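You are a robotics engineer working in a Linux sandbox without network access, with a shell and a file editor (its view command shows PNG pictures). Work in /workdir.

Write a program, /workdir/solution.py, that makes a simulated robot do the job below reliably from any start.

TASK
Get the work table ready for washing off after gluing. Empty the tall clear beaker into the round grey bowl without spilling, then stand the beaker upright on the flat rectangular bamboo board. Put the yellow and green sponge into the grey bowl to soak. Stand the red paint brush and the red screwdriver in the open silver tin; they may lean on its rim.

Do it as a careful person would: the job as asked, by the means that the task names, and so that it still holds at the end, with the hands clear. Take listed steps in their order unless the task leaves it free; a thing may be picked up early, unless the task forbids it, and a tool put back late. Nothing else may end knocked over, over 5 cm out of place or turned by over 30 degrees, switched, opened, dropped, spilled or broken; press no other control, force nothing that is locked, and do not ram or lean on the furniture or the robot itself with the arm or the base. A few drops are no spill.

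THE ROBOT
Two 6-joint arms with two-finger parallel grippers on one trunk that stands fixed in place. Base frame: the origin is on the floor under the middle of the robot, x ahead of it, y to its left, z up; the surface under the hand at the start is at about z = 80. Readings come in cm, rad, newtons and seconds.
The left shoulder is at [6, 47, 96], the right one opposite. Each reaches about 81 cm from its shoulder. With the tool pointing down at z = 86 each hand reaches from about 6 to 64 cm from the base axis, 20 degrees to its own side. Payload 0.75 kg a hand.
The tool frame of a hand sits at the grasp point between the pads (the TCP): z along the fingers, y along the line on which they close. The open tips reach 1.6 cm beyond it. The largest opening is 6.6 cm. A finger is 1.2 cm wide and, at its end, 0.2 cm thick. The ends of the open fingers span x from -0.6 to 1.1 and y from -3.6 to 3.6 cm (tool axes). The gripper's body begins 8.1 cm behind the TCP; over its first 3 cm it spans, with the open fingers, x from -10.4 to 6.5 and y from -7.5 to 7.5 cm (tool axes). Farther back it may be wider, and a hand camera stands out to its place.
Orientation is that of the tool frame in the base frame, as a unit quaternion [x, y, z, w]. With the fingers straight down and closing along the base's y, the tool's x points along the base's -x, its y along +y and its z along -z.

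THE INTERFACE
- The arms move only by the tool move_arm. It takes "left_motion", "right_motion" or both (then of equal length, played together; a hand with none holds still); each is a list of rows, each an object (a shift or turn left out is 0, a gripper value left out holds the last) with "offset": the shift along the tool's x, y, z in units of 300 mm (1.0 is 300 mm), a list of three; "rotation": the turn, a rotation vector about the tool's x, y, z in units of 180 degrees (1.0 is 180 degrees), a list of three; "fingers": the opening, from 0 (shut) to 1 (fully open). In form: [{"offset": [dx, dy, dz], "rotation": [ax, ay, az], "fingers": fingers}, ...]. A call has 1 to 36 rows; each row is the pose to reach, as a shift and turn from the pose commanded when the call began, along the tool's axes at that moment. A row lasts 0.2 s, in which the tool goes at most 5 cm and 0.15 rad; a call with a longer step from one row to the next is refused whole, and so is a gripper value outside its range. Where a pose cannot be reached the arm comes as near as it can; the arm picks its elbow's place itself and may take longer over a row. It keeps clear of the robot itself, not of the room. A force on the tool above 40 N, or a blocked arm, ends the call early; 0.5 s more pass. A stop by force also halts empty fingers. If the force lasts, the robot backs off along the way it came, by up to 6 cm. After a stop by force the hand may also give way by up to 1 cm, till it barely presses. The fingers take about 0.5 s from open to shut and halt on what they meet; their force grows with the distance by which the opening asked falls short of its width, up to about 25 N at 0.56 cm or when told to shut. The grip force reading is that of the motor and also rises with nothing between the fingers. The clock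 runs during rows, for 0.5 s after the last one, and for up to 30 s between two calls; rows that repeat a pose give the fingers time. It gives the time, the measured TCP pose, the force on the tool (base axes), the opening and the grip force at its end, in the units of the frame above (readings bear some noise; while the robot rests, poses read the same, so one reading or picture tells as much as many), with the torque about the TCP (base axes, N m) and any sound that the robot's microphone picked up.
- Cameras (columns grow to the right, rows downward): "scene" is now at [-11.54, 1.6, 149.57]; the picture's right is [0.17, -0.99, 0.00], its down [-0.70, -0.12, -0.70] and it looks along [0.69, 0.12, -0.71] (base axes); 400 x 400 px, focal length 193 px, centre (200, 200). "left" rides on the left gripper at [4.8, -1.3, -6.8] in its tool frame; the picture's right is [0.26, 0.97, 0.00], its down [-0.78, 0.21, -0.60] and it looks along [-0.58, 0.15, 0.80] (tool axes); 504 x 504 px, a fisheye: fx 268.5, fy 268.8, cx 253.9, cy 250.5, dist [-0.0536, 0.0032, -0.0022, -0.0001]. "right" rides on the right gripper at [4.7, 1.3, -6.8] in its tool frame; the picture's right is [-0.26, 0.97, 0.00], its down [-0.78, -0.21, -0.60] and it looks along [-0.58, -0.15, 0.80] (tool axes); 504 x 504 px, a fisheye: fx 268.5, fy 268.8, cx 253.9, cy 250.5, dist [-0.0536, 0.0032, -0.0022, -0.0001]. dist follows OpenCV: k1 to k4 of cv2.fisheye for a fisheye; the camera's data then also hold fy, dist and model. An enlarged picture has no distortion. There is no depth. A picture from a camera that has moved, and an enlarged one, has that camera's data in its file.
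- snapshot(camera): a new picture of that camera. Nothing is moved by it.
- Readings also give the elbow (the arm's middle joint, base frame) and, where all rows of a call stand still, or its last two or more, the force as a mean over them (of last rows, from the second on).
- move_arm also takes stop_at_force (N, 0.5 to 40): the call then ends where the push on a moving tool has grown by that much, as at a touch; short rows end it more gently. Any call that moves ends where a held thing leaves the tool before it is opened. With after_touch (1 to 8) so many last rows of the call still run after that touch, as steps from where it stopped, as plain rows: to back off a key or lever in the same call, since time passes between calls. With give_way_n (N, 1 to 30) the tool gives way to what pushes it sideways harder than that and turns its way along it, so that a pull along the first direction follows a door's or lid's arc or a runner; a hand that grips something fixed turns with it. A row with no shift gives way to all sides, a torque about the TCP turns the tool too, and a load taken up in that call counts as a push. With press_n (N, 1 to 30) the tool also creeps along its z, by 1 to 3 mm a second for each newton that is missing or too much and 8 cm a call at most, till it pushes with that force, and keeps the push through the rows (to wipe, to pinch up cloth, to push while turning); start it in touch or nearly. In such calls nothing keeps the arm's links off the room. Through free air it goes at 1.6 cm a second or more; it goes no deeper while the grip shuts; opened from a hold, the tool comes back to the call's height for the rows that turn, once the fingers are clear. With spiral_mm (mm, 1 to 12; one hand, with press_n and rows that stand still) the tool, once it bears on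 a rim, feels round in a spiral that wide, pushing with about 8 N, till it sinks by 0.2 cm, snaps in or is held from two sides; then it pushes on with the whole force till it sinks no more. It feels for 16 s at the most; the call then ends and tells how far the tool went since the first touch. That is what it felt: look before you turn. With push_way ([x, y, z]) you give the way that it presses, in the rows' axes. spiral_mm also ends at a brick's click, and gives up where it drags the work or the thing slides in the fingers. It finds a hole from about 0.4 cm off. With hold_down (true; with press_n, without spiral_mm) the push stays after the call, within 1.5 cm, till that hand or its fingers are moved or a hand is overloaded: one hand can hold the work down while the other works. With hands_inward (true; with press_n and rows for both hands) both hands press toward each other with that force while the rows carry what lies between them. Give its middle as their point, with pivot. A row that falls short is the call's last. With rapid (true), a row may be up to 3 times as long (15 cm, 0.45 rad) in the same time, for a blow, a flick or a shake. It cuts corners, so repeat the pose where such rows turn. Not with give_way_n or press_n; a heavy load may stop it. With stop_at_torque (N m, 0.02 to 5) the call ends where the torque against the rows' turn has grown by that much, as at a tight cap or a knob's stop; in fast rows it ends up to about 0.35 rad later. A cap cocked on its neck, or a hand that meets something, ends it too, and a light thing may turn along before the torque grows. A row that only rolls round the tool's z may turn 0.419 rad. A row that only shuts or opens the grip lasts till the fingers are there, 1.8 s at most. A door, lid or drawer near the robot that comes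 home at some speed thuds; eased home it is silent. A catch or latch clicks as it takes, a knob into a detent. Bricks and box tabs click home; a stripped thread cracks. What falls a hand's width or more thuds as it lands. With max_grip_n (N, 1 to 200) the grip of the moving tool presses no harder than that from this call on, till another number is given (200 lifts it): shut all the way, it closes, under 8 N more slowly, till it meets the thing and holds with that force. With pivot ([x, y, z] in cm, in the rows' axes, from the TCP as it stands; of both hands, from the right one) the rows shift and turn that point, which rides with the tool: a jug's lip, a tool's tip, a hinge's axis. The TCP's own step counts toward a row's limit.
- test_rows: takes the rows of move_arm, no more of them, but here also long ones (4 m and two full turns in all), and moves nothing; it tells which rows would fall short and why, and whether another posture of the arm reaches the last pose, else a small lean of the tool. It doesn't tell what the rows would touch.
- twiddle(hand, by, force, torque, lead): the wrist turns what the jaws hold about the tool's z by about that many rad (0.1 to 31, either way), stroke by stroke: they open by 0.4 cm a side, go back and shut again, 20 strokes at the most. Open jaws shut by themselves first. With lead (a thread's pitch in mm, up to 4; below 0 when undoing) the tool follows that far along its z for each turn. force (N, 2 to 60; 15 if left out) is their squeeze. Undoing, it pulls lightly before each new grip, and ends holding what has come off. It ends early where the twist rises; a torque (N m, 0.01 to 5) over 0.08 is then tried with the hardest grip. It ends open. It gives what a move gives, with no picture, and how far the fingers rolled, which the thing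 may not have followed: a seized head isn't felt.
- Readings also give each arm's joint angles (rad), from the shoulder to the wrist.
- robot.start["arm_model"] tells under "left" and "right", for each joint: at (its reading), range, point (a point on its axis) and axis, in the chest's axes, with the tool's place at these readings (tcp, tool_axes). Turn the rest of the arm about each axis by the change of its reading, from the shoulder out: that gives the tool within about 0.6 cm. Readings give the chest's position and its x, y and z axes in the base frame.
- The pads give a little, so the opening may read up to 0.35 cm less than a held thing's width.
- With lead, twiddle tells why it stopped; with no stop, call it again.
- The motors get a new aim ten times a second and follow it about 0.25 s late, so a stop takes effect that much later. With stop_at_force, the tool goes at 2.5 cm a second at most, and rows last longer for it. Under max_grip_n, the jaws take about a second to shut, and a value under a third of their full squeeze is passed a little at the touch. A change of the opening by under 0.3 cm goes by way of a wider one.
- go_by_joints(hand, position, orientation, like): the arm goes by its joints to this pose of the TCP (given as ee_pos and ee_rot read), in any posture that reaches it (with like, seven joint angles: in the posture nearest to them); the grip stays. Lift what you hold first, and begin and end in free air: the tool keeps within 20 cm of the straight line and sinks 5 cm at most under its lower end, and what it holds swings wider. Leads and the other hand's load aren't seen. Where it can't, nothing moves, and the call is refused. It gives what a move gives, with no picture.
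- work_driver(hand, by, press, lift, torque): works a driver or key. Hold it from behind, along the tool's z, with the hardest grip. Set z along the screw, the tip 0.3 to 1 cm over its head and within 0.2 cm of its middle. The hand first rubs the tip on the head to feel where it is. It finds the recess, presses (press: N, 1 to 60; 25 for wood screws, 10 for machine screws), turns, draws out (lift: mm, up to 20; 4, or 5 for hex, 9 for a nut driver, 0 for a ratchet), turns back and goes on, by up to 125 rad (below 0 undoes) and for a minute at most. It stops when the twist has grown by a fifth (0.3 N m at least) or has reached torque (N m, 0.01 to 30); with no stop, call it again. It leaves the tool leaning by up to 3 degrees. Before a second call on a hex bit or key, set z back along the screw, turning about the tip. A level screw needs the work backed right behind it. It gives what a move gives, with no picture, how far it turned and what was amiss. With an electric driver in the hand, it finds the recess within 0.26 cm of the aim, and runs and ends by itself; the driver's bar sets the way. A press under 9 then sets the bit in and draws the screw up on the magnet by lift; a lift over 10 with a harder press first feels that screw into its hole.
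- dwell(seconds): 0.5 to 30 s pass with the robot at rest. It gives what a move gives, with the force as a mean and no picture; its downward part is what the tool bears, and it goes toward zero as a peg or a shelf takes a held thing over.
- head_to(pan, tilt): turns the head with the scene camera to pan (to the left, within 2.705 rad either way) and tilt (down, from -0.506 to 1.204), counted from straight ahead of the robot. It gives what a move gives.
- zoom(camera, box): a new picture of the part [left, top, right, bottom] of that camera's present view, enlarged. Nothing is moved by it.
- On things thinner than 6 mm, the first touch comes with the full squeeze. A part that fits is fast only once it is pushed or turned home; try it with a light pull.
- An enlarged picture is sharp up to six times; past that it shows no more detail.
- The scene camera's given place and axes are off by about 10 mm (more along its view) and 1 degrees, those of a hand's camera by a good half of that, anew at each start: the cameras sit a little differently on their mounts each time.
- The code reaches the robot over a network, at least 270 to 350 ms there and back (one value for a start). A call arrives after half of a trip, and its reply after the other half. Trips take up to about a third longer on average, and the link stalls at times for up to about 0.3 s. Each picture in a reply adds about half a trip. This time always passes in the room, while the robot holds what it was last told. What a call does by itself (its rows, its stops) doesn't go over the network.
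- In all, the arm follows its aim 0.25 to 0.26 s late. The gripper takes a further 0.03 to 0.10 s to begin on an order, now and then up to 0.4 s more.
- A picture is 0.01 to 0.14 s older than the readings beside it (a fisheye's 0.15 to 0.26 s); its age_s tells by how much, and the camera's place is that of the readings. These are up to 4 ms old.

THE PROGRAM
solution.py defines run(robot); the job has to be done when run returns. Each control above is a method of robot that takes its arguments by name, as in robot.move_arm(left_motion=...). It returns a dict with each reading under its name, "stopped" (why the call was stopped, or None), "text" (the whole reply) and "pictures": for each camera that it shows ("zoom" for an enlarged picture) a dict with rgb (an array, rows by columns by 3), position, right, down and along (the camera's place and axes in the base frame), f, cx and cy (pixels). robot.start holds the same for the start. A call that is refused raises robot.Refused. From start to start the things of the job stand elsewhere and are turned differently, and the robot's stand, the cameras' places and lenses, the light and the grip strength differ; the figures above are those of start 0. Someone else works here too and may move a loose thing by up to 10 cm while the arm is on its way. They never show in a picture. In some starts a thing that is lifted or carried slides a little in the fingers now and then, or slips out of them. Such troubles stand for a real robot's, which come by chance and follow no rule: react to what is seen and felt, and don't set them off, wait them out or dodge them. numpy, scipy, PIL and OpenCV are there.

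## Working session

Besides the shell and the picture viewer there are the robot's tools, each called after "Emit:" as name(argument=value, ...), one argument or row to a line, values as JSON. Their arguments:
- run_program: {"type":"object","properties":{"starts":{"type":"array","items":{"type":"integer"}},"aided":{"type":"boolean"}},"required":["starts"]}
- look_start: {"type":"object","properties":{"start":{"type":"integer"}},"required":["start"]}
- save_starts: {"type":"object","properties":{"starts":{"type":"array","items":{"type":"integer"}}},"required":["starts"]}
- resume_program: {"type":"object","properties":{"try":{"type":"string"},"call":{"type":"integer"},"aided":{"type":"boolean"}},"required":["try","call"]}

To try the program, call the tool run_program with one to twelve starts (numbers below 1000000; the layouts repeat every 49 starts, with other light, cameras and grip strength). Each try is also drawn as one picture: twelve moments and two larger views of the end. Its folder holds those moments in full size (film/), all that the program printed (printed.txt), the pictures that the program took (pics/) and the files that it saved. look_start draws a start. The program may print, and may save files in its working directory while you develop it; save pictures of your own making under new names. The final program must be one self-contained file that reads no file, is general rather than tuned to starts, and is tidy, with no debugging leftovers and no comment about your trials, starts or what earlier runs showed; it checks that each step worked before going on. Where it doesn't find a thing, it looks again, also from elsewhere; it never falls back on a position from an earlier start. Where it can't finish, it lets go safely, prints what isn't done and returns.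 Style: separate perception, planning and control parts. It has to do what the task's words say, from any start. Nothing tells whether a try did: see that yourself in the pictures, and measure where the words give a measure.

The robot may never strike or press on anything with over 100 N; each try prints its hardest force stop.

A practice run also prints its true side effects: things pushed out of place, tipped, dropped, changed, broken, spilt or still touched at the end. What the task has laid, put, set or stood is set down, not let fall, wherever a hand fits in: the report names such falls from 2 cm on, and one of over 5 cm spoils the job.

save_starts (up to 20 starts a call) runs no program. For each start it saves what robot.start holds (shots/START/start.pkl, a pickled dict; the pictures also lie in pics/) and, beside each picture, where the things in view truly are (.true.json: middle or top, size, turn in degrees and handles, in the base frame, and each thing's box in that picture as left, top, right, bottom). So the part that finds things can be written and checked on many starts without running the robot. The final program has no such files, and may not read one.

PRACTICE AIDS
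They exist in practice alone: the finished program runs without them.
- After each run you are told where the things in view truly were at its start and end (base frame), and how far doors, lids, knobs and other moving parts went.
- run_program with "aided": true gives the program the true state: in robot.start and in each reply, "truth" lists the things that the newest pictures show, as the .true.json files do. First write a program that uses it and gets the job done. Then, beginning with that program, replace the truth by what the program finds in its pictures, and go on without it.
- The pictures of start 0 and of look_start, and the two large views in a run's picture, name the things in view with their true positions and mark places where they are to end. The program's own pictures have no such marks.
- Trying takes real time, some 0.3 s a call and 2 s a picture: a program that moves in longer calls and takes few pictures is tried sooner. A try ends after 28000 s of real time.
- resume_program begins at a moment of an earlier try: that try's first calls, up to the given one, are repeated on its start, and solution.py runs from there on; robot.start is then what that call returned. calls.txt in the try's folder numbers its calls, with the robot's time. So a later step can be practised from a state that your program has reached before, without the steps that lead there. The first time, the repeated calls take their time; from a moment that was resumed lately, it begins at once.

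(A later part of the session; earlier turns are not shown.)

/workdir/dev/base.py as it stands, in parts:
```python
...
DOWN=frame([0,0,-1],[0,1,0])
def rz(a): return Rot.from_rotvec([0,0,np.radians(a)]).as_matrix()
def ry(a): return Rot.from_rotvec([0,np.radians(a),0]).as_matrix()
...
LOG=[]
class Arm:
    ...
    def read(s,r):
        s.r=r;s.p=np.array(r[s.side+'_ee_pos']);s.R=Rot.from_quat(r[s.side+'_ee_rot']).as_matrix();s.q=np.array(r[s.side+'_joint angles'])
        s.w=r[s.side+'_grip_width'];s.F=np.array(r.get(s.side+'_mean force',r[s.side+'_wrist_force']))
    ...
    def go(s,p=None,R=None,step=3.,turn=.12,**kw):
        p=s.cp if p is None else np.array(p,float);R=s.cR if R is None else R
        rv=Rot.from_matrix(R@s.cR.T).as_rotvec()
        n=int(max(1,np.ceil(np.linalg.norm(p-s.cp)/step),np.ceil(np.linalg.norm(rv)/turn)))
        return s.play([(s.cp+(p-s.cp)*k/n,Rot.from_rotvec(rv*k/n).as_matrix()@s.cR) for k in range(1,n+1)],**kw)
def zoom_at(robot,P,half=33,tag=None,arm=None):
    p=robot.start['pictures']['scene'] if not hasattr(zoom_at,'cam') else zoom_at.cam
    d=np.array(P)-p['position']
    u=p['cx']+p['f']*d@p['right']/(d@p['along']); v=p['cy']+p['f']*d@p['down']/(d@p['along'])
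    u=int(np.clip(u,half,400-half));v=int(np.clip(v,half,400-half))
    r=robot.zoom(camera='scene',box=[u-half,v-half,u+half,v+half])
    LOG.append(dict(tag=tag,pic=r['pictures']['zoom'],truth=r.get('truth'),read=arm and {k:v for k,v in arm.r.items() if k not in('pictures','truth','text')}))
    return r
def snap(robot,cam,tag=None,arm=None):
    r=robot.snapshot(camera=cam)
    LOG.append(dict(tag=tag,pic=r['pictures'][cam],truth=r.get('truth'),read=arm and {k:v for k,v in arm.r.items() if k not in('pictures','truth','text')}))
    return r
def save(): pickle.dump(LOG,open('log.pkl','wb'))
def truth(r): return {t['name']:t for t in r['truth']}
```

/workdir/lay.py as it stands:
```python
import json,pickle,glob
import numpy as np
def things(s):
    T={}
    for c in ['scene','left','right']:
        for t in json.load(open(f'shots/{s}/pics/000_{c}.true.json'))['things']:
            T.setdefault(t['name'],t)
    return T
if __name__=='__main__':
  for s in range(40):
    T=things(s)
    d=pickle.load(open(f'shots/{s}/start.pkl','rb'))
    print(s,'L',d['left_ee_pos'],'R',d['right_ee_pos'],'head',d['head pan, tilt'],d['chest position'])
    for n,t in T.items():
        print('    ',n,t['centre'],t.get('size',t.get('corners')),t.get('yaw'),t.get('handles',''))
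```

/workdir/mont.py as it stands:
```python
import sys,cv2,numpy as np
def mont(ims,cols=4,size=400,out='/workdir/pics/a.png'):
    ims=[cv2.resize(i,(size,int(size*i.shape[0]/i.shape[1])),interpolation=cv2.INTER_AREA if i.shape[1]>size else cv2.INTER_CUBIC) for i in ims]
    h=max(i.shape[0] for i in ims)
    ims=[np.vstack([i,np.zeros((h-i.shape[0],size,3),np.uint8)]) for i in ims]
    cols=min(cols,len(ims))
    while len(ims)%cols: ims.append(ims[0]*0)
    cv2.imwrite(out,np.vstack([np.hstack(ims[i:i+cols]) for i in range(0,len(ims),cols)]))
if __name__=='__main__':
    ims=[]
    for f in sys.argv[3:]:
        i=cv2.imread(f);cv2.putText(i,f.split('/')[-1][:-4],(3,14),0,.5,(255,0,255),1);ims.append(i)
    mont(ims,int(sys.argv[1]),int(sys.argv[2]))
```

```bash
cd /workdir; head -24 runs/005_start0/printed.txt; python3 mont.py 4 400 runs/005_start0/pics/00[1-9]*.png runs/005_start0/pics/0[1-9]*.png
```

```text
left t 3.6 cmd [ 30.   8. 108.] err [0.05 0.26 0.3 ] [ 0.3 -0.2  0.1] F [ -9.6  17.  -11. ] w 6.6 0.1 q [ 1.02  0.37  0.    0.99 -0.    1.79  1.02]  
left t 7.3 cmd [ 30.   8. 108.] err [ 0.03 -0.05 -0.03] [ 0.2 -0.3  0.2] F [ 4.9 -6.7  6.9] w 6.6 0.0 q [ 1.02  0.37  0.    0.99 -0.    1.78 -0.37]  
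left t 11.4 cmd [ 34.   0. 105.] err [-0.01  0.07  0.45] [ 0.5 -0.9 -0.1] F [ 1.3 -1.2  5.8] w 6.6 0.1 q [ 0.77  0.3   0.    1.89  2.07  0.96 -1.58]  
left t 15.5 cmd [ 34.   0. 105.] err [-0.08 -0.03 -0.04] [ 0.7  5.3 -0.3] F [-5.5  3.7 -0.1] w 6.6 0.3 q [ 0.77  0.3   0.    1.89  2.07  0.97 -3.05]  ['left hand out of reach, approached as far as the arm can: row 14 (row 14: joint 6 at its end (1 is at the shoulder); short by 0.1 cm and 0.087 rad)']
left t 17.4 cmd [ 34.   0. 105.] err [-0.06 -0.01 -0.01] [ 0.6  5.  -0.4] F [-7.77  6.36  1.42] w 0.0 19.7 q [ 0.77  0.3   0.    1.89  2.07  0.97 -3.06]  
left t 22.1 cmd [ 42.   0. 100.] err [-1.29 -0.05  0.25] [-8.1 -3.4 -8.3] F [-6.2  7.9  0.7] w 0.0 19.5 q [0.92 0.94 0.   0.25 0.05 1.81 0.  ]  ['left hand out of reach, approached as far as the arm can: row 17 (row 17: the arm is stretched; short by 0.6 cm and 0.14 rad)']
left t 24.3 cmd [ 42.   0. 100.] err [-1.29 -0.04  0.19] [-8.1 -3.2 -8.3] F [-2.66  3.38  1.7 ] w 3.3 0.0 q [0.92 0.94 0.   0.26 0.05 1.8  0.  ]  
left t 26.1 cmd [ 42.   0. 100.] err [-1.23 -0.08 -0.17] [-7.9 -3.1 -8.3] F [ 1.36 -2.21  3.44] w 6.6 0.0 q [0.92 0.94 0.   0.27 0.05 1.8  0.  ]  
left t 27.5 cmd [ 42.2   0.  100. ] err [-1.38 -0.04 -0.2 ] [-7.9 -3.1 -8.3] F [-2.   0.2  2.5] w 6.6 0.1 q [0.92 0.94 0.   0.27 0.05 1.8  0.  ]  
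left t 28.6 cmd [ 42.4   0.  100. ] err [-1.58 -0.03 -0.24] [-7.9 -3.1 -8.3] F [-1.8  1.9  1.2] w 6.6 0.0 q [0.92 0.94 0.   0.27 0.05 1.8  0.  ]  
left t 29.6 cmd [ 42.6   0.  100. ] err [-1.6   0.03  0.17] [-8.2 -3.4 -8.1] F [-5.4  6.9  0.2] w 6.6 0.1 q [ 0.91  0.95  0.    0.24  0.05  1.81 -0.  ]  
left t 30.8 cmd [ 42.8   0.  100. ] err [-1.79  0.03  0.18] [-8.3 -3.5 -8.2] F [-5.9  5.5  0. ] w 6.6 0.0 q [ 0.91  0.95  0.    0.24  0.05  1.81 -0.  ]  
left t 31.8 cmd [ 43.   0. 100.] err [-1.98  0.03  0.18] [-8.3 -3.5 -8.2] F [-4.4  5.4  0.4] w 6.6 0.0 q [ 0.91  0.95  0.    0.24  0.05  1.81 -0.  ]  ['left hand out of reach, approached as far as the arm can: row 1 (row 1: the arm is stretched; short by 0.4 cm and 0.0 rad)']
left t 32.8 cmd [ 42.8   0.  100. ] err [-1.79  0.06 -1.07] [-7.1 -2.5 -8.1] F [ 6.7 -8.3  2.6] w 6.6 0.0 q [ 0.91  0.94  0.    0.29  0.05  1.78 -0.  ]  
left t 33.9 cmd [ 42.6   0.  100. ] err [-1.65  0.14 -2.31] [-6.5 -1.8 -8.2] F [ 17.2 -22.4   4.1] w 6.6 0.1 q [ 0.91  0.92  0.    0.37  0.05  1.74 -0.  ]  
left t 34.9 cmd [ 42.4   0.  100. ] err [-1.56  0.24 -2.21] [-6.5 -1.9 -8.1] F [ 17.  -21.8   3.3] w 6.6 0.1 q [ 0.91  0.9   0.    0.41  0.05  1.72 -0.  ]  
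left t 35.9 cmd [ 42.2   0.  100. ] err [-1.63  0.24 -2.27] [-6.5 -1.8 -8.3] F [ 21.8 -27.4   7. ] w 6.6 0.0 q [ 0.92  0.88  0.    0.46  0.05  1.7  -0.  ]  
left t 36.9 cmd [ 42.   0. 100.] err [-1.67  0.25 -2.45] [-6.5 -1.8 -8.3] F [ 22.5 -28.1   6.3] w 6.6 0.1 q [ 0.92  0.86  0.    0.51  0.05  1.67 -0.  ]  
left t 38.0 cmd [ 44.   0. 100.] err [-2.74  0.18 -0.08] [-8.1 -3.5 -8.3] F [-9.2 10.5 -2. ] w 6.6 0.1 q [ 0.91  0.94  0.    0.27  0.05  1.79 -0.01]  ['left hand out of reach, approached as far as the arm can: row 1 (row 1: the arm is stretched; short by 0.9 cm and 0.0 rad)']
left t 39.2 cmd [ 42.   0. 100.] err [-2.58  0.33 -2.22] [-6.8 -2.  -8.2] F [ 19.7 -25.2   6.5] w 6.6 0.1 q [0.93 0.79 0.   0.62 0.05 1.62 0.01]  
left t 40.2 cmd [ 42.    0.2 100. ] err [-2.71  0.34 -2.43] [-6.5 -1.9 -8.2] F [ 20.6 -28.    7.7] w 6.6 0.0 q [0.93 0.78 0.   0.65 0.05 1.61 0.01]  
left t 41.2 cmd [ 42.    0.4 100. ] err [-2.7   0.28 -2.36] [-6.5 -1.9 -8.2] F [ 18.5 -26.    5.4] w 6.6 0.1 q [0.93 0.77 0.   0.66 0.05 1.6  0.  ]  
left t 42.2 cmd [ 42.    0.6 100. ] err [-2.65  0.3  -2.37] [-6.6 -2.  -8.2] F [ 19.6 -29.1   6.5] w 6.6 0.0 q [0.93 0.76 0.   0.69 0.05 1.59 0.  ]  
left t 43.3 cmd [ 42.    0.8 100. ] err [-2.55  0.3  -2.41] [-6.5 -1.9 -8.2] F [ 20.9 -27.8   5.9] w 6.6 0.2 q [ 0.92  0.75  0.    0.7   0.05  1.58 -0.  ]  
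```

View /workdir/pics/a.png

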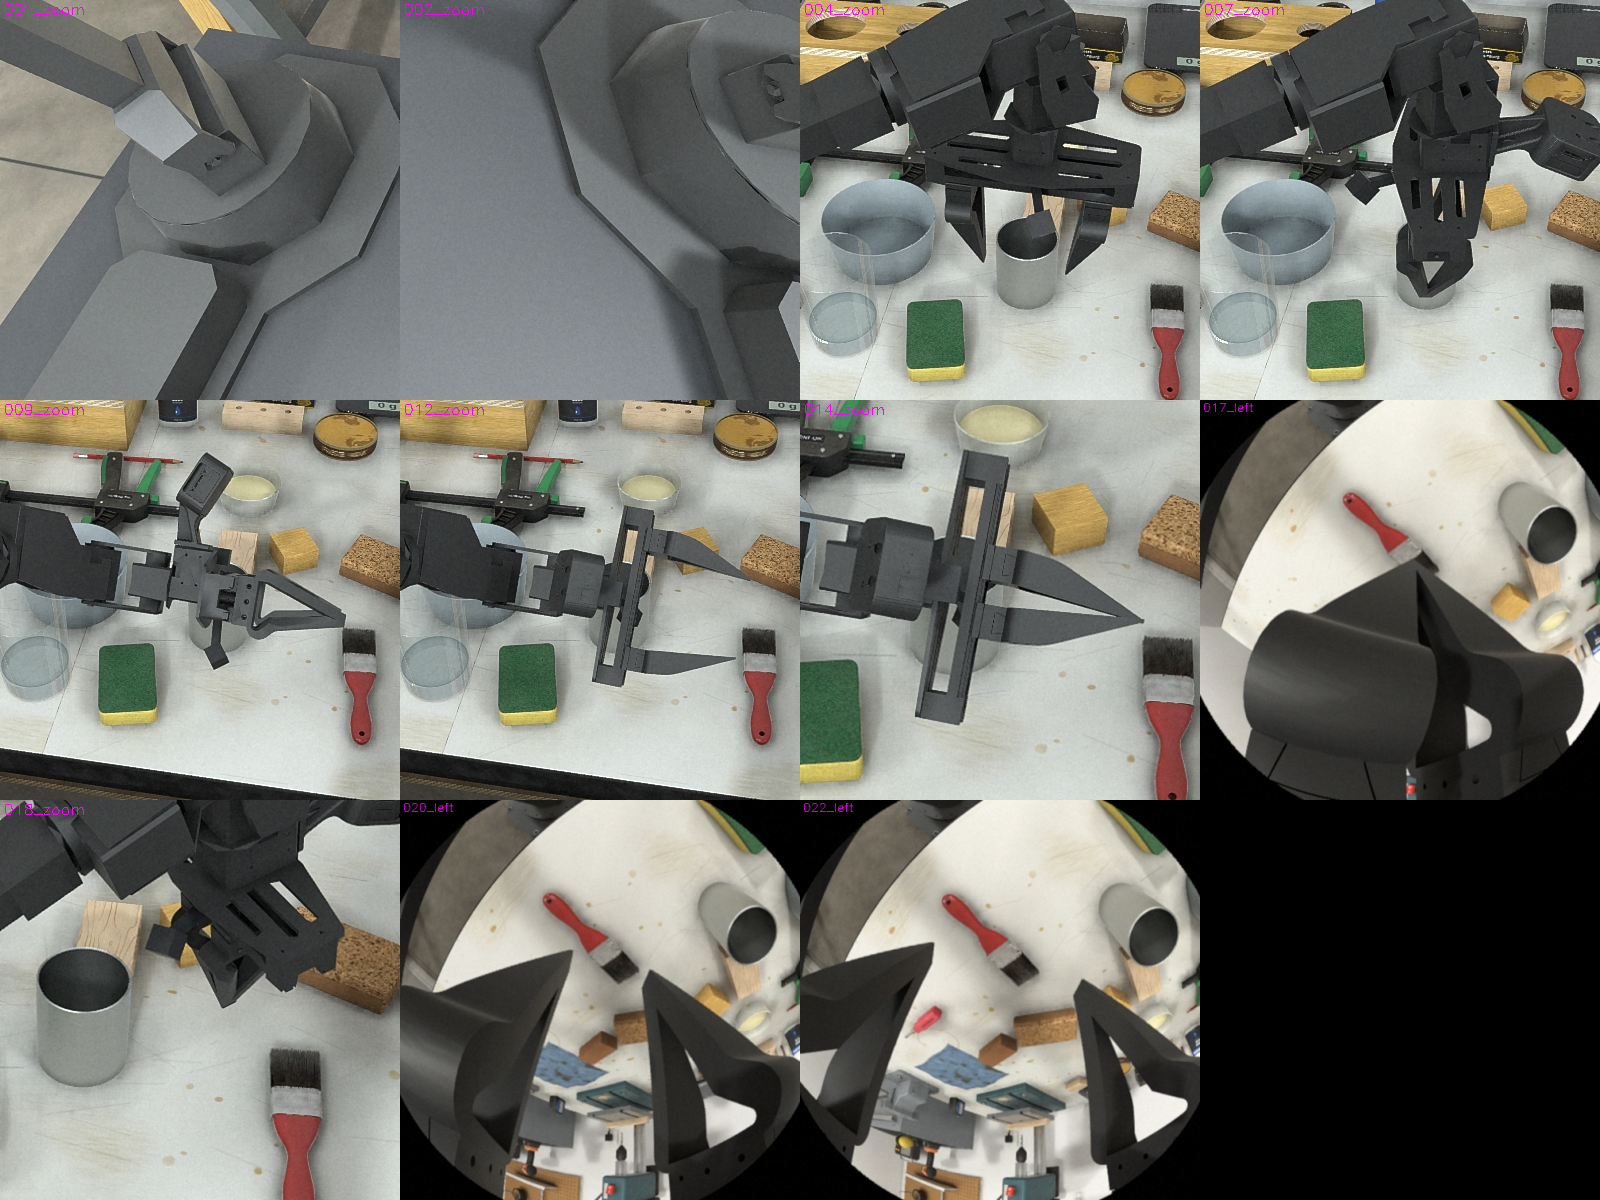

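```bash
cd /workdir; cat > dev/kin.py <<'E'
UP,FORE,HAND,BEND=30.594,30.0,19.98,0.1974
LIM=np.array([[-3.054,3.054],[-1.815,1.2217],[0.035,3.106],[-3.054,3.054],[-1.8326,2.199],[-3.054,3.054]])
def RY(a): c,s=np.cos(a),np.sin(a); return np.array([[c,0,s],[0,1,0],[-s,0,c]])
def RZ(a): c,s=np.cos(a),np.sin(a); return np.array([[c,-s,0],[s,c,0],[0,0,1]])
def sgn(side): return np.array([-1,1,1,-1,1,-1.]) if side=='left' else np.ones(6)
def sh(side): return np.array([6,47 if side=='left' else -47,96.])
def fk(side,q):
    q=q*sgn(side);A=RZ(q[0])
    e=sh(side)+A@RY(q[1]+BEND)[:,2]*UP
    F=A@RY(q[1]+q[2]);w=e+F[:,2]*FORE
    R=F@RZ(q[3])@RY(q[4])@RZ(q[5])
    return w+R[:,2]*HAND,R
def ik(side,p,R,like=None):
    w=p-R[:,2]*HAND-sh(side);d=np.linalg.norm(w)
    if d>UP+FORE: return None
    a=np.arctan2(w[1],w[0]);el=np.arctan2(np.hypot(w[0],w[1]),w[2])
    u=el-np.arccos((UP**2+d*d-FORE**2)/(2*UP*d));f=el+np.arccos((FORE**2+d*d-UP**2)/(2*FORE*d))
    M=(RZ(a)@RY(f)).T@R
    out=[]
    for s in(1,-1):
        out.append(np.array([a,u-BEND,f-u+BEND,np.arctan2(s*M[1,2],s*M[0,2]),s*np.arccos(np.clip(M[2,2],-1,1)),np.arctan2(s*M[2,1],-s*M[2,0])])*sgn(side))
    return out[0] if like is None else min(out,key=lambda q:np.abs(q-like).sum())
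def q6(q): return np.delete(np.array(q),2)
E
cat > dev/e2.py <<'E'
def run(robot):
    A=Arm(robot,'right')
    A.go([45,-35,100],rz(15)@ry(-15)@DOWN)
    q0=ik('right',A.cp,A.cR)
    import builtins
    def goq(q,n=1):
        p,R=fk('right',q)
        pr=builtins.print;builtins.print=lambda *a,**k:None
        A.go(p,R,step=3/n,turn=.12/n);builtins.print=pr
        qi=ik('right',A.p,A.R,q)
        print('cmd',((q-q0)*1000).round(),'err',((qi-q)*1000).round(1),'read',((q6(A.q)-q)*1000).round(),(A.p-p).round(2),A.F.round())
    for d in [100,0,5,10,15,20,25,30,40,50,45,40,35,30,25,20,10,0,-100,0]:
        goq(q0+d/1000*np.array([1,1,-1,1,1,1]))
    for k in range(2):
        r=robot.dwell(seconds=3);A.read(r);print(((ik('right',A.p,A.R,q0)-q0)*1000).round(1))
    for d in [100,0,-100,0]:
        goq(q0+d/1000*np.array([1,1,-1,1,1,1]),3)
    for d in [50,0,-50,0]:
        goq(q0+d/1000*np.array([1,1,1,1,1,1]),1)
    for k in range(2):
        r=robot.dwell(seconds=3);A.read(r);print(((ik('right',A.p,A.R,q0)-q0)*1000).round(1))
    A.go([50,-5,100],rz(45)@ry(-30)@DOWN)
    q0=ik('right',A.cp,A.cR)
    for d in [50,0,-50,0]:
        goq(q0+d/1000*np.array([1,1,-1,1,1,1]),1)
    A.go([30,-35,95],rz(20)@DOWN)
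    q0=ik('right',A.cp,A.cR)
    for d in [50,0,-50,0]:
        goq(q0+d/1000*np.array([1,1,-1,1,1,1]),1)
E
cat dev/base.py dev/kin.py dev/e2.py > solution.py; python3 -c "
from solution import *
for s in (0,1,9):
  d=pickle.load(open(f'shots/{s}/start.pkl','rb'))
  for side in('left','right'):
    q=q6(d['arm_model'][side]['at']);p,R=fk(side,q);print(p-d[side+'_ee_pos'],Rot.from_matrix(R).as_quat().round(3),d[side+'_ee_rot'],np.abs(ik(side,p,R)-q).max())
"
```

```text
[ 0.02355148 -0.02821318  0.00969962] [ 0.001  1.     0.002 -0.003] [0.0, 1.0, 0.003, -0.003] 2.220446049250313e-16
[ 0.03747101 -0.01534675 -0.00959279] [ 0.001  1.     0.001 -0.003] [0.001, 1.0, 0.001, -0.003] 2.220446049250313e-16
[ 0.01770961 -0.03927005 -0.02937901] [ 0.001  1.     0.004 -0.004] [0.0, 1.0, 0.004, -0.004] 2.220446049250313e-16
[ 0.02491525  0.05451727 -0.00899296] [-0.001  1.    -0.005 -0.003] [0.0, 1.0, -0.005, -0.003] 4.440892098500626e-16
[ 0.02205447 -0.03583905 -0.00606081] [ 0.001  1.     0.004 -0.005] [0.001, 1.0, 0.005, -0.004] 2.220446049250313e-16
[ 0.04773347 -0.00143578 -0.00154905] [-0.002  1.    -0.001 -0.005] [-0.002, 1.0, -0.001, -0.005] 6.661338147750939e-16
```

Emit:
run_program(
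  starts=[0],
)

```text
start 0: the program ran to its end; ended at 69 s after 43 calls; force stops 0; side effects: none; picture: runs/006_start0/film.png
truly, at the start (base frame, cm): tall plastic beaker middle [40.8, 30.7, 86.0], turned -91.0 degrees; grey water bowl middle [55.0, 30.0, 83.0], turned -90.0 degrees; bamboo panel middle [38.3, 47.9, 80.9], turned -96.0 degrees; sponge middle [40.1, 19.5, 81.6]; paint brush middle [45.4, -6.9, 80.6], turned 2.0 degrees; brush tin middle [51.3, 10.6, 84.2], turned 75.0 degrees; red screwdriver middle [50.1, -29.6, 81.1], turned -86.0 degrees
truly, at the end (base frame, cm): tall plastic beaker middle [40.8, 30.7, 86.0], turned -91.0 degrees; grey water bowl middle [55.0, 30.0, 83.0], turned -90.0 degrees; bamboo panel middle [38.3, 47.9, 80.9], turned -96.0 degrees; sponge middle [40.1, 19.5, 81.6]; paint brush middle [45.4, -6.9, 80.6], turned 2.0 degrees; brush tin middle [51.3, 10.6, 84.2], turned 75.0 degrees; red screwdriver middle [50.1, -29.6, 81.1], turned -86.0 degrees; short walnut brace middle [65.0, -22.0, 81.5], turned -74.0 degrees; blue shop rag middle [70.1, -39.3, 80.1], its own corners [[58.3, -30.7, 80.1], [60.9, -50.0, 80.1], [80.4, -47.5, 80.2], [77.9, -28.3, 80.2]], 100% lying open
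truly, parts that move: vice jaw slides from 0 (shut) to 80 (open) mm: -0 at the start, -0 to -0 on the way, -0 at the end; vice screw bar turns from 0 (shut) to 4680 (open) degrees: -0 at the start, -0 to -0 on the way, -0 at the end; green trigger clamp jaw slides from 0 (shut) to 150 (open) mm: 120 at the start, 120 to 120 on the way, 120 at the end; green trigger clamp trigger turns from 0 (shut) to 22 (open) degrees: -0 at the start, -0 to -0 on the way, -0 at the end
4   0. ] read [-6.  0. -4. -9.  7. -1.] [ 0.09 -0.4   0.07] [-15.  -6.  -6.]
cmd [0. 0. 0. 0. 0. 0.] err [  1.7  36.5 -13.4  -1.2   6.7  -0.4] read [  3.  38. -15.  -4.   7.  -1.] [ 0.32  0.15 -1.07] [18.  6.  3.]
cmd [-100. -100.  100. -100. -100. -100.] err [ 0.7 25.4 -4.3 -1.   5.5  2.6] read [ 0. 28. -8. -1.  8.  3.] [ 0.13  0.03 -0.89] [16.  4.  3.]
cmd [0. 0. 0. 0. 0. 0.] err [-4.3 -1.4  3.8 -9.6  0.1 -2.1] read [-4. -1.  3. -9. -1. -2.] [ 0.   -0.36 -0.07] [-14.  -5.  -6.]
cmd [50. 50. 50. 50. 50. 50.] err [-6.3 -8.7 -4.9 -7.5 -6.3 -5.1] read [-7. -7. -7. -8. -4. -5.] [ 0.38 -0.27  0.5 ] [1. 0. 5.]
cmd [0. 0. 0. 0. 0. 0.] err [ 1.9 36.4  3.3  2.1  9.8  2.9] read [ 1. 38.  1.  2. 11.  1.] [-0.19  0.06 -1.64] [ 0.  0. -7.]
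cmd [-50. -50. -50. -50. -50. -50.] err [ 6.9 30.8 13.  -3.5  4.4  5.5] read [ 6. 32. 11. -4.  3.  6.] [-0.2   0.19 -1.83] [ 2.  0. -6.]
cmd [0. 0. 0. 0. 0. 0.] err [-4.8 -9.1 -3.3 -3.6 -4.3 -7.1] read [-4. -8. -6. -5. -3. -6.] [ 0.2  -0.21  0.51] [2. 0. 4.]
[-2.3 -7.1  1.3 -2.9 -3.1 -4.8]
[-2.2 -5.9  2.9 -2.1 -2.  -4.9]
right t 56.4 cmd [ 50.  -5. 100.] err [ 0.01 -0.46 -0.35] [-1.1  0.2 -0.2] F [-18.7 -16.8  -6.5] w 6.6 0.0 q [ 0.76  0.55  0.    1.06  0.    1.02 -0.03]  
cmd [ 50.  50. -50.  50.  50.  50.] err [ -1.5   1.1   8.8 -11.4  -2.1  -4.8] read [ -2.   3.   7. -12.  -1.  -5.] [ 0.12 -0.29 -0.41] [-18. -19.  -7.]
cmd [0. 0. 0. 0. 0. 0.] err [  2.7  53.  -20.8  -7.8  21.2   3. ] read [  3.  54. -21.  -7.  19.   3.] [ 0.1   0.14 -2.61] [22. 21.  4.]
cmd [-50. -50.  50. -50. -50. -50.] err [  0.5  47.4 -11.8  -3.9   8.9   3.4] read [  1.  49. -13.  -3.   8.   1.] [ 0.23  0.15 -2.49] [22. 19.  4.]
cmd [0. 0. 0. 0. 0. 0.] err [ -3.2  -1.9  13.  -11.1  -5.6  -6.6] read [ -4.   0.   9. -11.  -3.  -7.] [ 0.15 -0.38 -0.35] [-20. -18.  -7.]
right t 64.8 cmd [ 30. -35.  95.] err [ 0.16  0.05 -0.5 ] [-0.3  0.2  0.1] F [12.3  6.7 -1.4] w 6.6 0.2 q [ 0.47 -0.21  0.    2.19 -0.    1.16  0.12]  
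cmd [ 50.  50. -50.  50.  50.  50.] err [ -5.5 -10.6  16.6 -13.3  -6.5  -3.6] read [ -6.  -8.  14. -12.  -8.  -6.] [-0.14 -0.54 -0.17] [-10.  -6.  -6.]
cmd [0. 0. 0. 0. 0. 0.] err [ 1.8 19.3 -2.1 -0.   3.7  1.2] read [ 2. 21. -4.  0.  4. -2.] [-0.05  0.03 -0.46] [12.  8.  2.]
cmd [-50. -50.  50. -50. -50. -50.] err [-2.2 14.2  2.9 -1.5  0.9 -2.1] read [-2. 15.  1. -2.  0. -2.] [-0.09 -0.13 -0.46] [12.  7.  2.]
cmd [0. 0. 0. 0. 0. 0.] err [ -6.5 -21.3  26.2  -8.7 -10.9  -3.7] read [ -7. -19.  24.  -9. -10.  -3.] [-0.38 -0.56 -0.16] [-10.  -7.  -5.]
```

```bash
cd /workdir; head -36 $(ls -d runs/* | tail -1)/printed.txt | tr -s ' '
```

```text
right t 2.5 cmd [ 45. -35. 100.] err [-0.19 -0.13 0.3 ] [-0.4 0.5 -0.3] F [-9. -3.8 -1.6] w 6.6 0.0 q [ 0.3 0.01 0. 1.77 -0.02 1.11 0.05] 
cmd [ 100. 100. -100. 100. 100. 100.] err [ 9.3 -0.6 0.4 -17.7 -0.1 16.5] read [ 10. 0. -2. -18. 2. 15.] [-0.05 0.04 -0.01] [-15. -7. -6.]
cmd [0. 0. 0. 0. 0. 0.] err [ 6.9 33.8 -14.5 -1.3 8.2 8.7] read [ 7. 34. -16. -2. 9. 8.] [ 0.25 0.35 -0.93] [18. 6. 4.]
cmd [ 5. 5. -5. 5. 5. 5.] err [ 1.2 28.3 -7.9 -3.9 1.6 2.3] read [ 2. 29. -10. -5. 2. 3.] [ 0.27 0.07 -0.9 ] [11. 4. 0.]
cmd [ 10. 10. -10. 10. 10. 10.] err [-1.2 22.8 -2.8 -6.8 0.6 1. ] read [-2. 24. -5. -8. 1. -0.] [ 0.19 -0.12 -0.84] [ 3. 0. -5.]
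cmd [ 15. 15. -15. 15. 15. 15.] err [ -0.5 16.4 3.8 -10.7 -2.9 1.4] read [ -1. 19. 0. -12. -1. -0.] [ 0.08 -0.2 -0.78] [ 2. -1. -4.]
cmd [ 20. 20. -20. 20. 20. 20.] err [-2.6 12. 7.3 -4.8 -5. -2.6] read [-3. 12. 5. -6. -4. -3.] [ 0.01 -0.2 -0.72] [-3. -1. -6.]
cmd [ 25. 25. -25. 25. 25. 25.] err [-3.8 6.9 2.9 -7.8 3.1 -4.2] read [-4. 7. 2. -8. 3. -5.] [-0.01 -0.32 -0.4 ] [-11. -4. -7.]
cmd [ 30. 30. -30. 30. 30. 30.] err [ -1.4 2. 5.1 -12.9 -1.7 -1.9] read [ -2. 4. 3. -11. -2. -4.] [ 0.01 -0.3 -0.25] [-13. -5. -6.]
cmd [ 40. 40. -40. 40. 40. 40.] err [-3.9 -5.3 5.5 -5.8 3.6 -1.7] read [-4. -4. 3. -7. 4. -2.] [-0.13 -0.33 0.01] [-14. -5. -5.]
cmd [ 50. 50. -50. 50. 50. 50.] err [ -1.6 -6.6 6.1 -10.5 0.7 -0.9] read [ -1. -5. 4. -12. 1. -0.] [-0.1 -0.31 0.06] [-15. -6. -6.]
cmd [ 45. 45. -45. 45. 45. 45.] err [ 3.9 -1.4 0.9 -5.6 5.7 4.6] read [ 4. 0. -3. -5. 8. 5.] [-0.15 0.01 0. ] [-5. -2. -1.]
cmd [ 40. 40. -40. 40. 40. 40.] err [ 1.4 4. -6.1 -1. 12.9 2.4] read [ 2. 5. -8. 0. 13. 3.] [-0.09 0.01 -0.02] [2. 0. 2.]
cmd [ 35. 35. -35. 35. 35. 35.] err [ 4.4 8.6 -9.3 -6.6 6.4 6.5] read [ 5. 10. -13. -7. 7. 6.] [ 0.12 0.11 -0.07] [8. 4. 6.]
cmd [ 30. 30. -30. 30. 30. 30.] err [ 2.7 14.3 -13.9 -2.1 10.8 4.9] read [ 3. 15. -16. -2. 12. 6.] [ 0.17 0.14 -0.17] [5. 2. 4.]
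cmd [ 25. 25. -25. 25. 25. 25.] err [ 1.5 19.1 -14.8 2.7 14.4 3.7] read [ 1. 20. -18. 1. 15. 4.] [ 0.13 0.16 -0.35] [11. 4. 3.]
cmd [ 20. 20. -20. 20. 20. 20.] err [ 3.4 22.4 -9.1 -5.4 8.8 10. ] read [ 2. 25. -12. -6. 12. 9.] [ 0.12 0.09 -0.66] [15. 6. 4.]
cmd [ 10. 10. -10. 10. 10. 10.] err [ 1.4 30.3 -6.6 3.6 5.3 -2. ] read [ 0. 31. -10. 4. 6. -2.] [ 0.13 0.17 -1.04] [18. 6. 3.]
cmd [0. 0. 0. 0. 0. 0.] err [ 3.8 29.4 -6.2 -0.2 4.3 3.4] read [ 3. 31. -8. 0. 4. 5.] [ 0.13 0.2 -1.01] [18. 6. 3.]
cmd [-100. -100. 100. -100. -100. -100.] err [10.9 28.7 -5.3 -4.5 6. 12. ] read [ 9. 29. -8. -3. 8. 9.] [ 0.11 0.38 -0.98] [15. 4. 3.]
cmd [0. 0. 0. 0. 0. 0.] err [ -2.7 -10.1 13.6 -13.3 -4.5 2.9] read [ -4. -10. 11. -12. -5. 3.] [-0.19 -0.42 -0.03] [-14. -5. -6.]
[-0.9 -5.8 6.1 -6.8 -0.4 2.4]
[-0.1 -4.5 3.2 -7. 1.3 3.1]
cmd [ 100. 100. -100. 100. 100. 100.] err [ -5.2 -0.9 -2. -10. 6.4 0. ] read [-6. 0. -4. -9. 7. -1.] [ 0.09 -0.4 0.07] [-15. -6. -6.]
cmd [0. 0. 0. 0. 0. 0.] err [ 1.7 36.5 -13.4 -1.2 6.7 -0.4] read [ 3. 38. -15. -4. 7. -1.] [ 0.32 0.15 -1.07] [18. 6. 3.]
cmd [-100. -100. 100. -100. -100. -100.] err [ 0.7 25.4 -4.3 -1. 5.5 2.6] read [ 0. 28. -8. -1. 8. 3.] [ 0.13 0.03 -0.89] [16. 4. 3.]
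cmd [0. 0. 0. 0. 0. 0.] err [-4.3 -1.4 3.8 -9.6 0.1 -2.1] read [-4. -1. 3. -9. -1. -2.] [ 0. -0.36 -0.07] [-14. -5. -6.]
cmd [50. 50. 50. 50. 50. 50.] err [-6.3 -8.7 -4.9 -7.5 -6.3 -5.1] read [-7. -7. -7. -8. -4. -5.] [ 0.38 -0.27 0.5 ] [1. 0. 5.]
cmd [0. 0. 0. 0. 0. 0.] err [ 1.9 36.4 3.3 2.1 9.8 2.9] read [ 1. 38. 1. 2. 11. 1.] [-0.19 0.06 -1.64] [ 0. 0. -7.]
cmd [-50. -50. -50. -50. -50. -50.] err [ 6.9 30.8 13. -3.5 4.4 5.5] read [ 6. 32. 11. -4. 3. 6.] [-0.2 0.19 -1.83] [ 2. 0. -6.]
cmd [0. 0. 0. 0. 0. 0.] err [-4.8 -9.1 -3.3 -3.6 -4.3 -7.1] read [-4. -8. -6. -5. -3. -6.] [ 0.2 -0.21 0.51] [2. 0. 4.]
[-2.3 -7.1 1.3 -2.9 -3.1 -4.8]
[-2.2 -5.9 2.9 -2.1 -2. -4.9]
right t 56.4 cmd [ 50. -5. 100.] err [ 0.01 -0.46 -0.35] [-1.1 0.2 -0.2] F [-18.7 -16.8 -6.5] w 6.6 0.0 q [ 0.76 0.55 0. 1.06 0. 1.02 -0.03] 
cmd [ 50. 50. -50. 50. 50. 50.] err [ -1.5 1.1 8.8 -11.4 -2.1 -4.8] read [ -2. 3. 7. -12. -1. -5.] [ 0.12 -0.29 -0.41] [-18. -19. -7.]
cmd [0. 0. 0. 0. 0. 0.] err [ 2.7 53. -20.8 -7.8 21.2 3. ] read [ 3. 54. -21. -7. 19. 3.] [ 0.1 0.14 -2.61] [22. 21. 4.]
```

```bash
cd /workdir; python3 mont.py 3 530 shots/34/pics/000_{scene,left,right}.png shots/46/pics/000_{scene,left,right}.png; python3 - <<'E'
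from lay import *
for s in range(49):
    d=pickle.load(open(f'shots/{s}/start.pkl','rb'));P=d['pictures']
    if s%3==1 or s==23: print(s,things(s)['grey water bowl']['centre'][:2],'L',d['left_ee_pos'],np.round(d['left_ee_rot'],1),'R',d['right_ee_pos'],d['head pan, tilt'],P['scene']['position'],P['scene']['f'],P['left']['f'],P['left']['cx'])
E
```

```text
1 [55.0, 25.0] L [31.28, 16.73, 110.69] [ 0.  1.  0. -0.] R [27.75, -8.5, 110.59] [0.066, 0.695] [-11.04   0.63 150.69] 174.9 268.5 253.9
4 [60.0, 25.0] L [29.71, 19.32, 110.75] [ 0.  1.  0. -0.] R [28.17, -6.94, 110.51] [0.222, 0.792] [-11.77   2.02 149.77] 182.5 268.5 253.9
7 [55.0, 25.0] L [29.68, 19.41, 110.72] [ 0.  1.  0. -0.] R [28.82, -3.36, 110.43] [0.171, 0.733] [-11.35   1.62 150.32] 203.5 268.5 253.9
10 [55.0, 20.0] L [31.07, 17.12, 110.59] [ 0.  1.  0. -0.] R [39.66, -47.08, 109.97] [0.12, 0.799] [-11.65   1.1  149.71] 150.3 268.5 253.9
13 [60.0, 25.0] L [33.54, 25.03, 110.69] [ 0.  1.  0. -0.] R [28.59, -5.2, 110.5] [0.14, 0.707] [-11.18   1.34 150.58] 200.1 268.5 253.9
16 [55.0, 25.0] L [29.48, 19.67, 114.8] [-0.  1.  0. -0.] R [27.76, -8.39, 110.55] [0.129, 0.733] [-11.29   1.21 150.33] 204.6 268.5 253.9
19 [55.0, 25.0] L [31.1, 16.99, 110.66] [ 0.  1.  0. -0.] R [28.73, -4.43, 110.52] [0.204, 0.962] [-12.8    1.64 148.32] 154.6 268.5 253.9
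22 [55.0, 25.0] L [30.58, 17.9, 110.66] [ 0.  1.  0. -0.] R [27.87, -8.23, 110.58] [0.087, 0.853] [-11.94   0.77 149.23] 197.7 268.5 253.9
23 [60.0, 20.0] L [26.37, 12.17, 110.63] [ 0.  1.  0. -0.] R [27.55, -9.1, 113.17] [0.016, 0.881] [-1.2090e+01  1.3000e-01  1.4899e+02] 167.2 268.5 253.9
25 [55.0, 30.0] L [30.75, 28.43, 110.72] [ 0.  1.  0. -0.] R [30.04, -46.98, 115.82] [0.169, 0.791] [-11.65   1.54 149.8 ] 190.1 268.5 253.9
28 [55.0, 30.0] L [29.19, 20.15, 110.77] [ 0.  1.  0. -0.] R [28.31, -6.31, 110.51] [0.253, 0.84] [-12.11   2.23 149.35] 175.7 268.5 253.9
31 [60.0, 30.0] L [33.33, 25.34, 110.69] [ 0.  1.  0. -0.] R [28.41, -5.91, 110.59] [0.309, 0.846] [-12.28   2.68 149.29] 169.3 268.5 253.9
34 [60.0, 10.0] L [27.41, 9.52, 110.61] [ 0.  1.  0. -0.] R [26.18, -12.39, 110.63] [-0.079, 0.648] [-10.84  -0.79 151.15] 165.5 268.5 253.9
37 [55.0, 30.0] L [29.58, 29.61, 118.54] [ 0.  1.  0. -0.] R [30.05, -47.03, 115.85] [0.323, 0.901] [-12.65   2.69 148.82] 195.5 268.5 253.9
40 [55.0, 25.0] L [31.19, 16.85, 110.61] [ 0.  1.  0. -0.] R [28.02, -7.56, 110.54] [0.047, 0.677] [-10.96   0.46 150.86] 174.8 268.5 253.9
43 [55.0, 30.0] L [32.39, 26.57, 110.71] [ 0.  1.  0. -0.] R [30.05, -46.99, 115.83] [0.169, 0.913] [-12.42   1.41 148.72] 171.6 268.5 253.9
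46 [60.0, 20.0] L [26.34, 12.27, 110.62] [ 0.  1.  0. -0.] R [27.34, -9.59, 110.56] [-0.037, 0.681] [-10.96  -0.36 150.83] 157.7 268.5 253.9
```

View /workdir/pics/a.png

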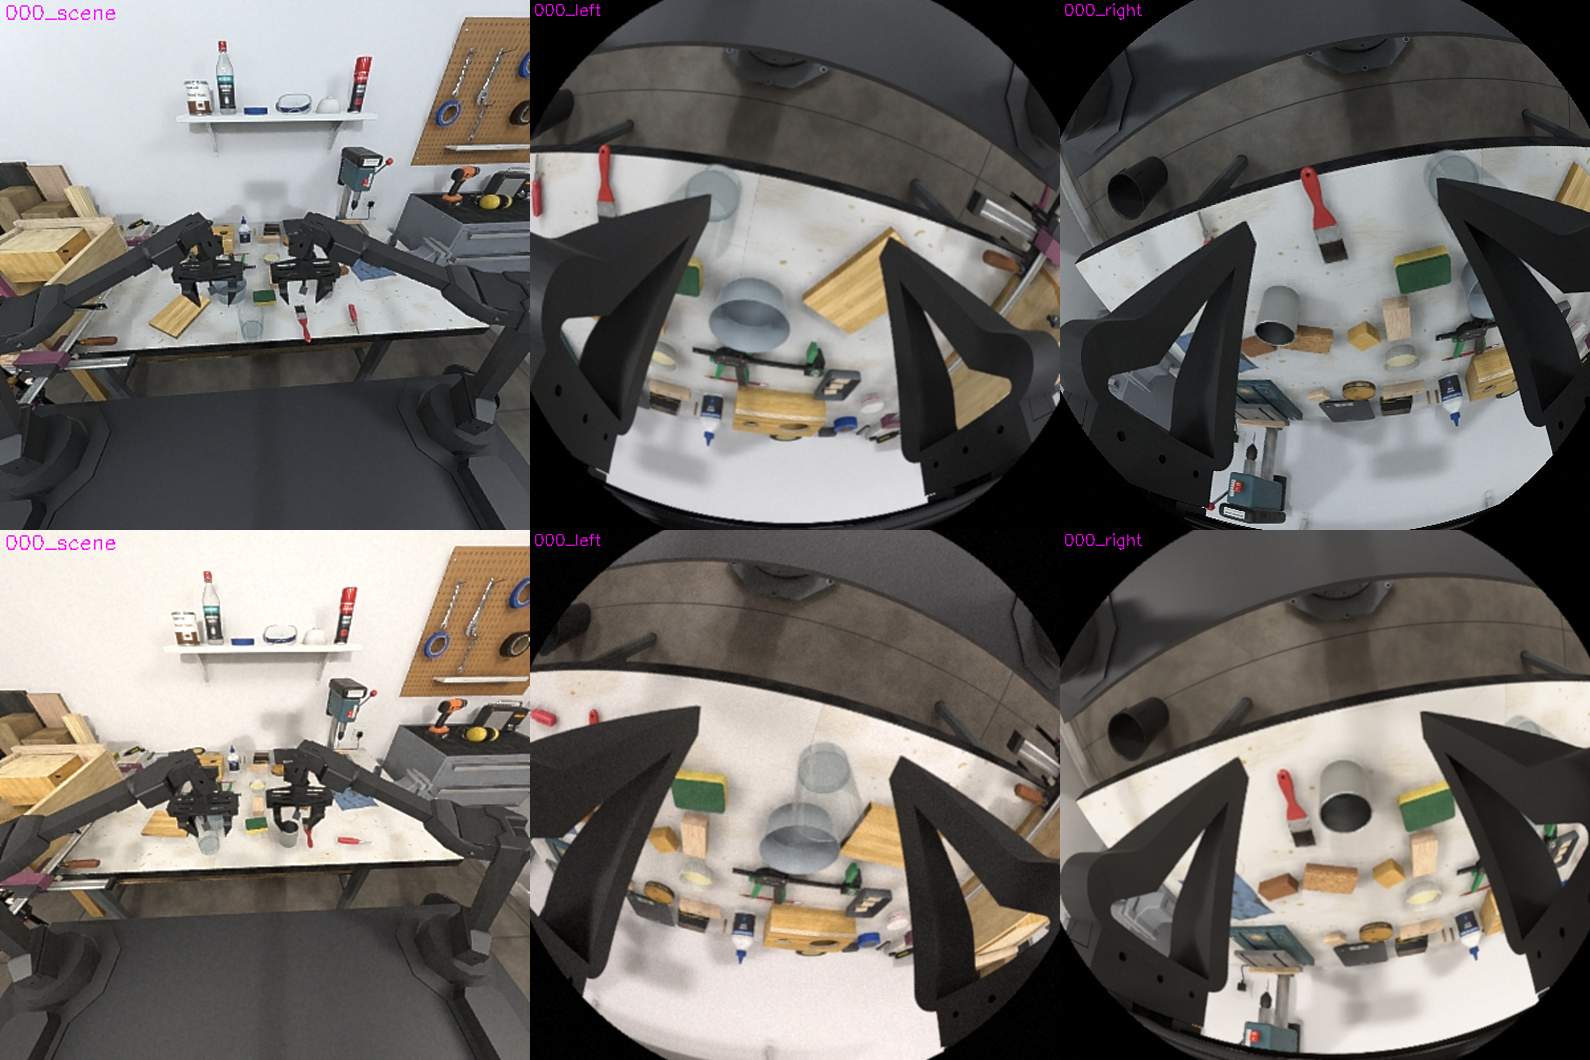

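```bash
cd /workdir; cat > dev/arm2.py <<'E'
class Arm2:
    def __init__(s,robot,side):
        s.robot=robot;s.side=side;s.read(robot.start);s.cp=s.p.copy();s.cR=s.R.copy();s.goal=s.q.copy();s.way=np.zeros(6);s.bias=np.zeros(6);s.quiet=False
    def read(s,r):
        s.r=r;s.p=np.array(r[s.side+'_ee_pos']);s.R=Rot.from_quat(r[s.side+'_ee_rot']).as_matrix();s.q=q6(r[s.side+'_joint angles'])
        s.w=r[s.side+'_grip_width'];s.F=np.array(r.get(s.side+'_mean force',r[s.side+'_wrist_force']))
    @property
    def gp(s): return fk(s.side,s.goal)[0]
    @property
    def gR(s): return fk(s.side,s.goal)[1]
    def jump(s,p,R):
        p=np.array(p,float);q=ik(s.side,p,R)
        r=s.robot.go_by_joints(hand=s.side,position=list(p),orientation=list(Rot.from_matrix(R).as_quat()),like=list(np.insert(q,2,0)))
        s.read(r);s.way=np.sign(q-s.goal);s.cp,s.cR,s.goal=p,R,q;s.say(r,q)
    def say(s,r,qc):
        extra=[l for l in r['text'].split('\n') if not l.startswith(('left_','right_','chest','head','clock','left joints','right joints'))]
        LOG.append(dict(tag='move',side=s.side,qc=qc,q=s.q,goal=s.goal,way=s.way.copy(),F=s.F))
        if not s.quiet or extra: print(s.side[0],r['clock'],'goal',s.gp.round(1),'err',(s.p-s.gp).round(2),((s.q-s.goal)*1000).round(),'F',s.F.round(),'w',s.w,r[s.side+'_grasp_force'],'q',s.q.round(2),r['stopped'] or '',extra or '')
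    def lead(s,q):
        p,R=fk(s.side,q);reach=np.hypot(*(p-12*R[:,2]-sh(s.side))[:2])
        band=np.array([4,8+0.32*reach,11,4,5,4])/1000;sag=np.array([0,(reach-24)*0.8,0,0,2,0])/1000
        return band*s.way-sag+s.bias
    def follow(s,qs,fingers=None,**kw):
        for i in range(0,len(qs),36):
            rows=[]
            for q in qs[i:i+36]:
                s.way=np.clip(s.way+(q-s.goal)/0.004,-1,1);s.goal=q;qc=q+s.lead(q);p,R=fk(s.side,qc)
                rows.append({'offset':list(s.cR.T@(p-s.cp)/30),'rotation':list(Rot.from_matrix(s.cR.T@R).as_rotvec()/np.pi)})
                if fingers is not None: rows[-1]['fingers']=fingers
            r=s.robot.move_arm(**{s.side+'_motion':rows},**kw);s.read(r);s.cp,s.cR=p,R
            s.say(r,qc)
            if r['stopped']:
                s.cp,s.cR,s.goal=s.p.copy(),s.R.copy(),s.q.copy();return r
        return r
    def go(s,p=None,R=None,step=2.,turn=.08,**kw):
        p0,R0=fk(s.side,s.goal)
        p=p0 if p is None else np.array(p,float);R=R0 if R is None else R
        rv=Rot.from_matrix(R@R0.T).as_rotvec()
        n=int(max(1,np.ceil(np.linalg.norm(p-p0)/step),np.ceil(np.linalg.norm(rv)/turn)))
        qs=[s.goal]
        for k in range(1,n+1): qs.append(ik(s.side,p0+(p-p0)*k/n,Rot.from_rotvec(rv*k/n).as_matrix()@R0,qs[-1]))
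        return s.follow(qs[1:],**kw)
    def goq(s,q,step=2.,turn=.08,**kw):
        P=[fk(s.side,s.goal+(q-s.goal)*t) for t in np.linspace(0,1,11)]
        n=int(max(1,np.ceil(10*max(max(np.linalg.norm(a[0]-b[0])/step,Rot.from_matrix(a[1].T@b[1]).magnitude()/turn) for a,b in zip(P,P[1:])))))
        return s.follow([s.goal+(q-s.goal)*k/n for k in range(1,n+1)],**kw)
def radial(side,p,tilt=0,roll=0,az=0):
    d=np.array(p)-sh(side);return rz(np.degrees(np.arctan2(d[1],d[0]))+az)@ry(-tilt)@rz(roll)@DOWN
def park(A): 
    p=[24,36 if A.side=='left' else -40,114];A.jump(p,radial(A.side,p))
def head(robot,pan=0.,tilt=.85):
    robot.head_to(pan=pan,tilt=tilt);zoom_at.cam=snap(robot,'scene','wide')['pictures']['scene']
E
cat > dev/e3.py <<'E'
def run(robot):
    T=truth(robot.start);LOG.append(dict(tag='truth',T=T))
    L=Arm2(robot,'left');R=Arm2(robot,'right');L.quiet=R.quiet=True
    park(L);park(R)
    head(robot,0,1.0);f=zoom_at.cam['f']
    for y in(40,-40): zoom_at(robot,[6,y,83],int(f*.27),'base')
    for y in(45,15,-15,-45): zoom_at(robot,[46,y,80],int(f*.24),'mosaic')
    for n in ['tall plastic beaker','grey water bowl','bamboo panel','sponge','paint brush','brush tin','red screwdriver']:
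        zoom_at(robot,T[n]['centre'],33,n)
    for A in(L,R):
        for fi in(0,.5,1):
            A.go(fingers=fi);snap(robot,A.side,'fingers',A)
    def visit(A,n,z,tilt,roll,az=0):
        p=np.array(T[n]['centre'][:2]+[z])
        while True:
            Rr=radial(A.side,p,tilt,roll,az);q=ik(A.side,p,Rr,np.zeros(6))
            if q is not None and q[2]>.7: break
            tilt+=5
        if abs(q[3])>1.6: q=ik(A.side,p,Rr)
        A.goq(q);robot.dwell(seconds=.5);A.read(robot.dwell(seconds=.5));snap(robot,A.side,'over '+n,A);zoom_at(robot,A.p,33,'tips',A)
    visit(L,'tall plastic beaker',104,0,0);visit(L,'tall plastic beaker',98,0,90);visit(L,'bamboo panel',100,0,0);visit(L,'tall plastic beaker',104,70,0);visit(L,'sponge',100,0,-60);visit(L,'sponge',95,0,0);L.go(L.gp+[-3,3,6]);park(L)
    visit(R,'red screwdriver',100,0,0);visit(R,'red screwdriver',92,0,100);visit(R,'paint brush',100,0,-90);visit(R,'paint brush',92,0,0);visit(R,'brush tin',104,45,0);visit(R,'brush tin',100,80,0);visit(R,'brush tin',106,45,0);park(R)
    save()
E
cat dev/base.py dev/kin.py dev/arm2.py dev/e3.py > solution.py
```

```text
(no output)
```

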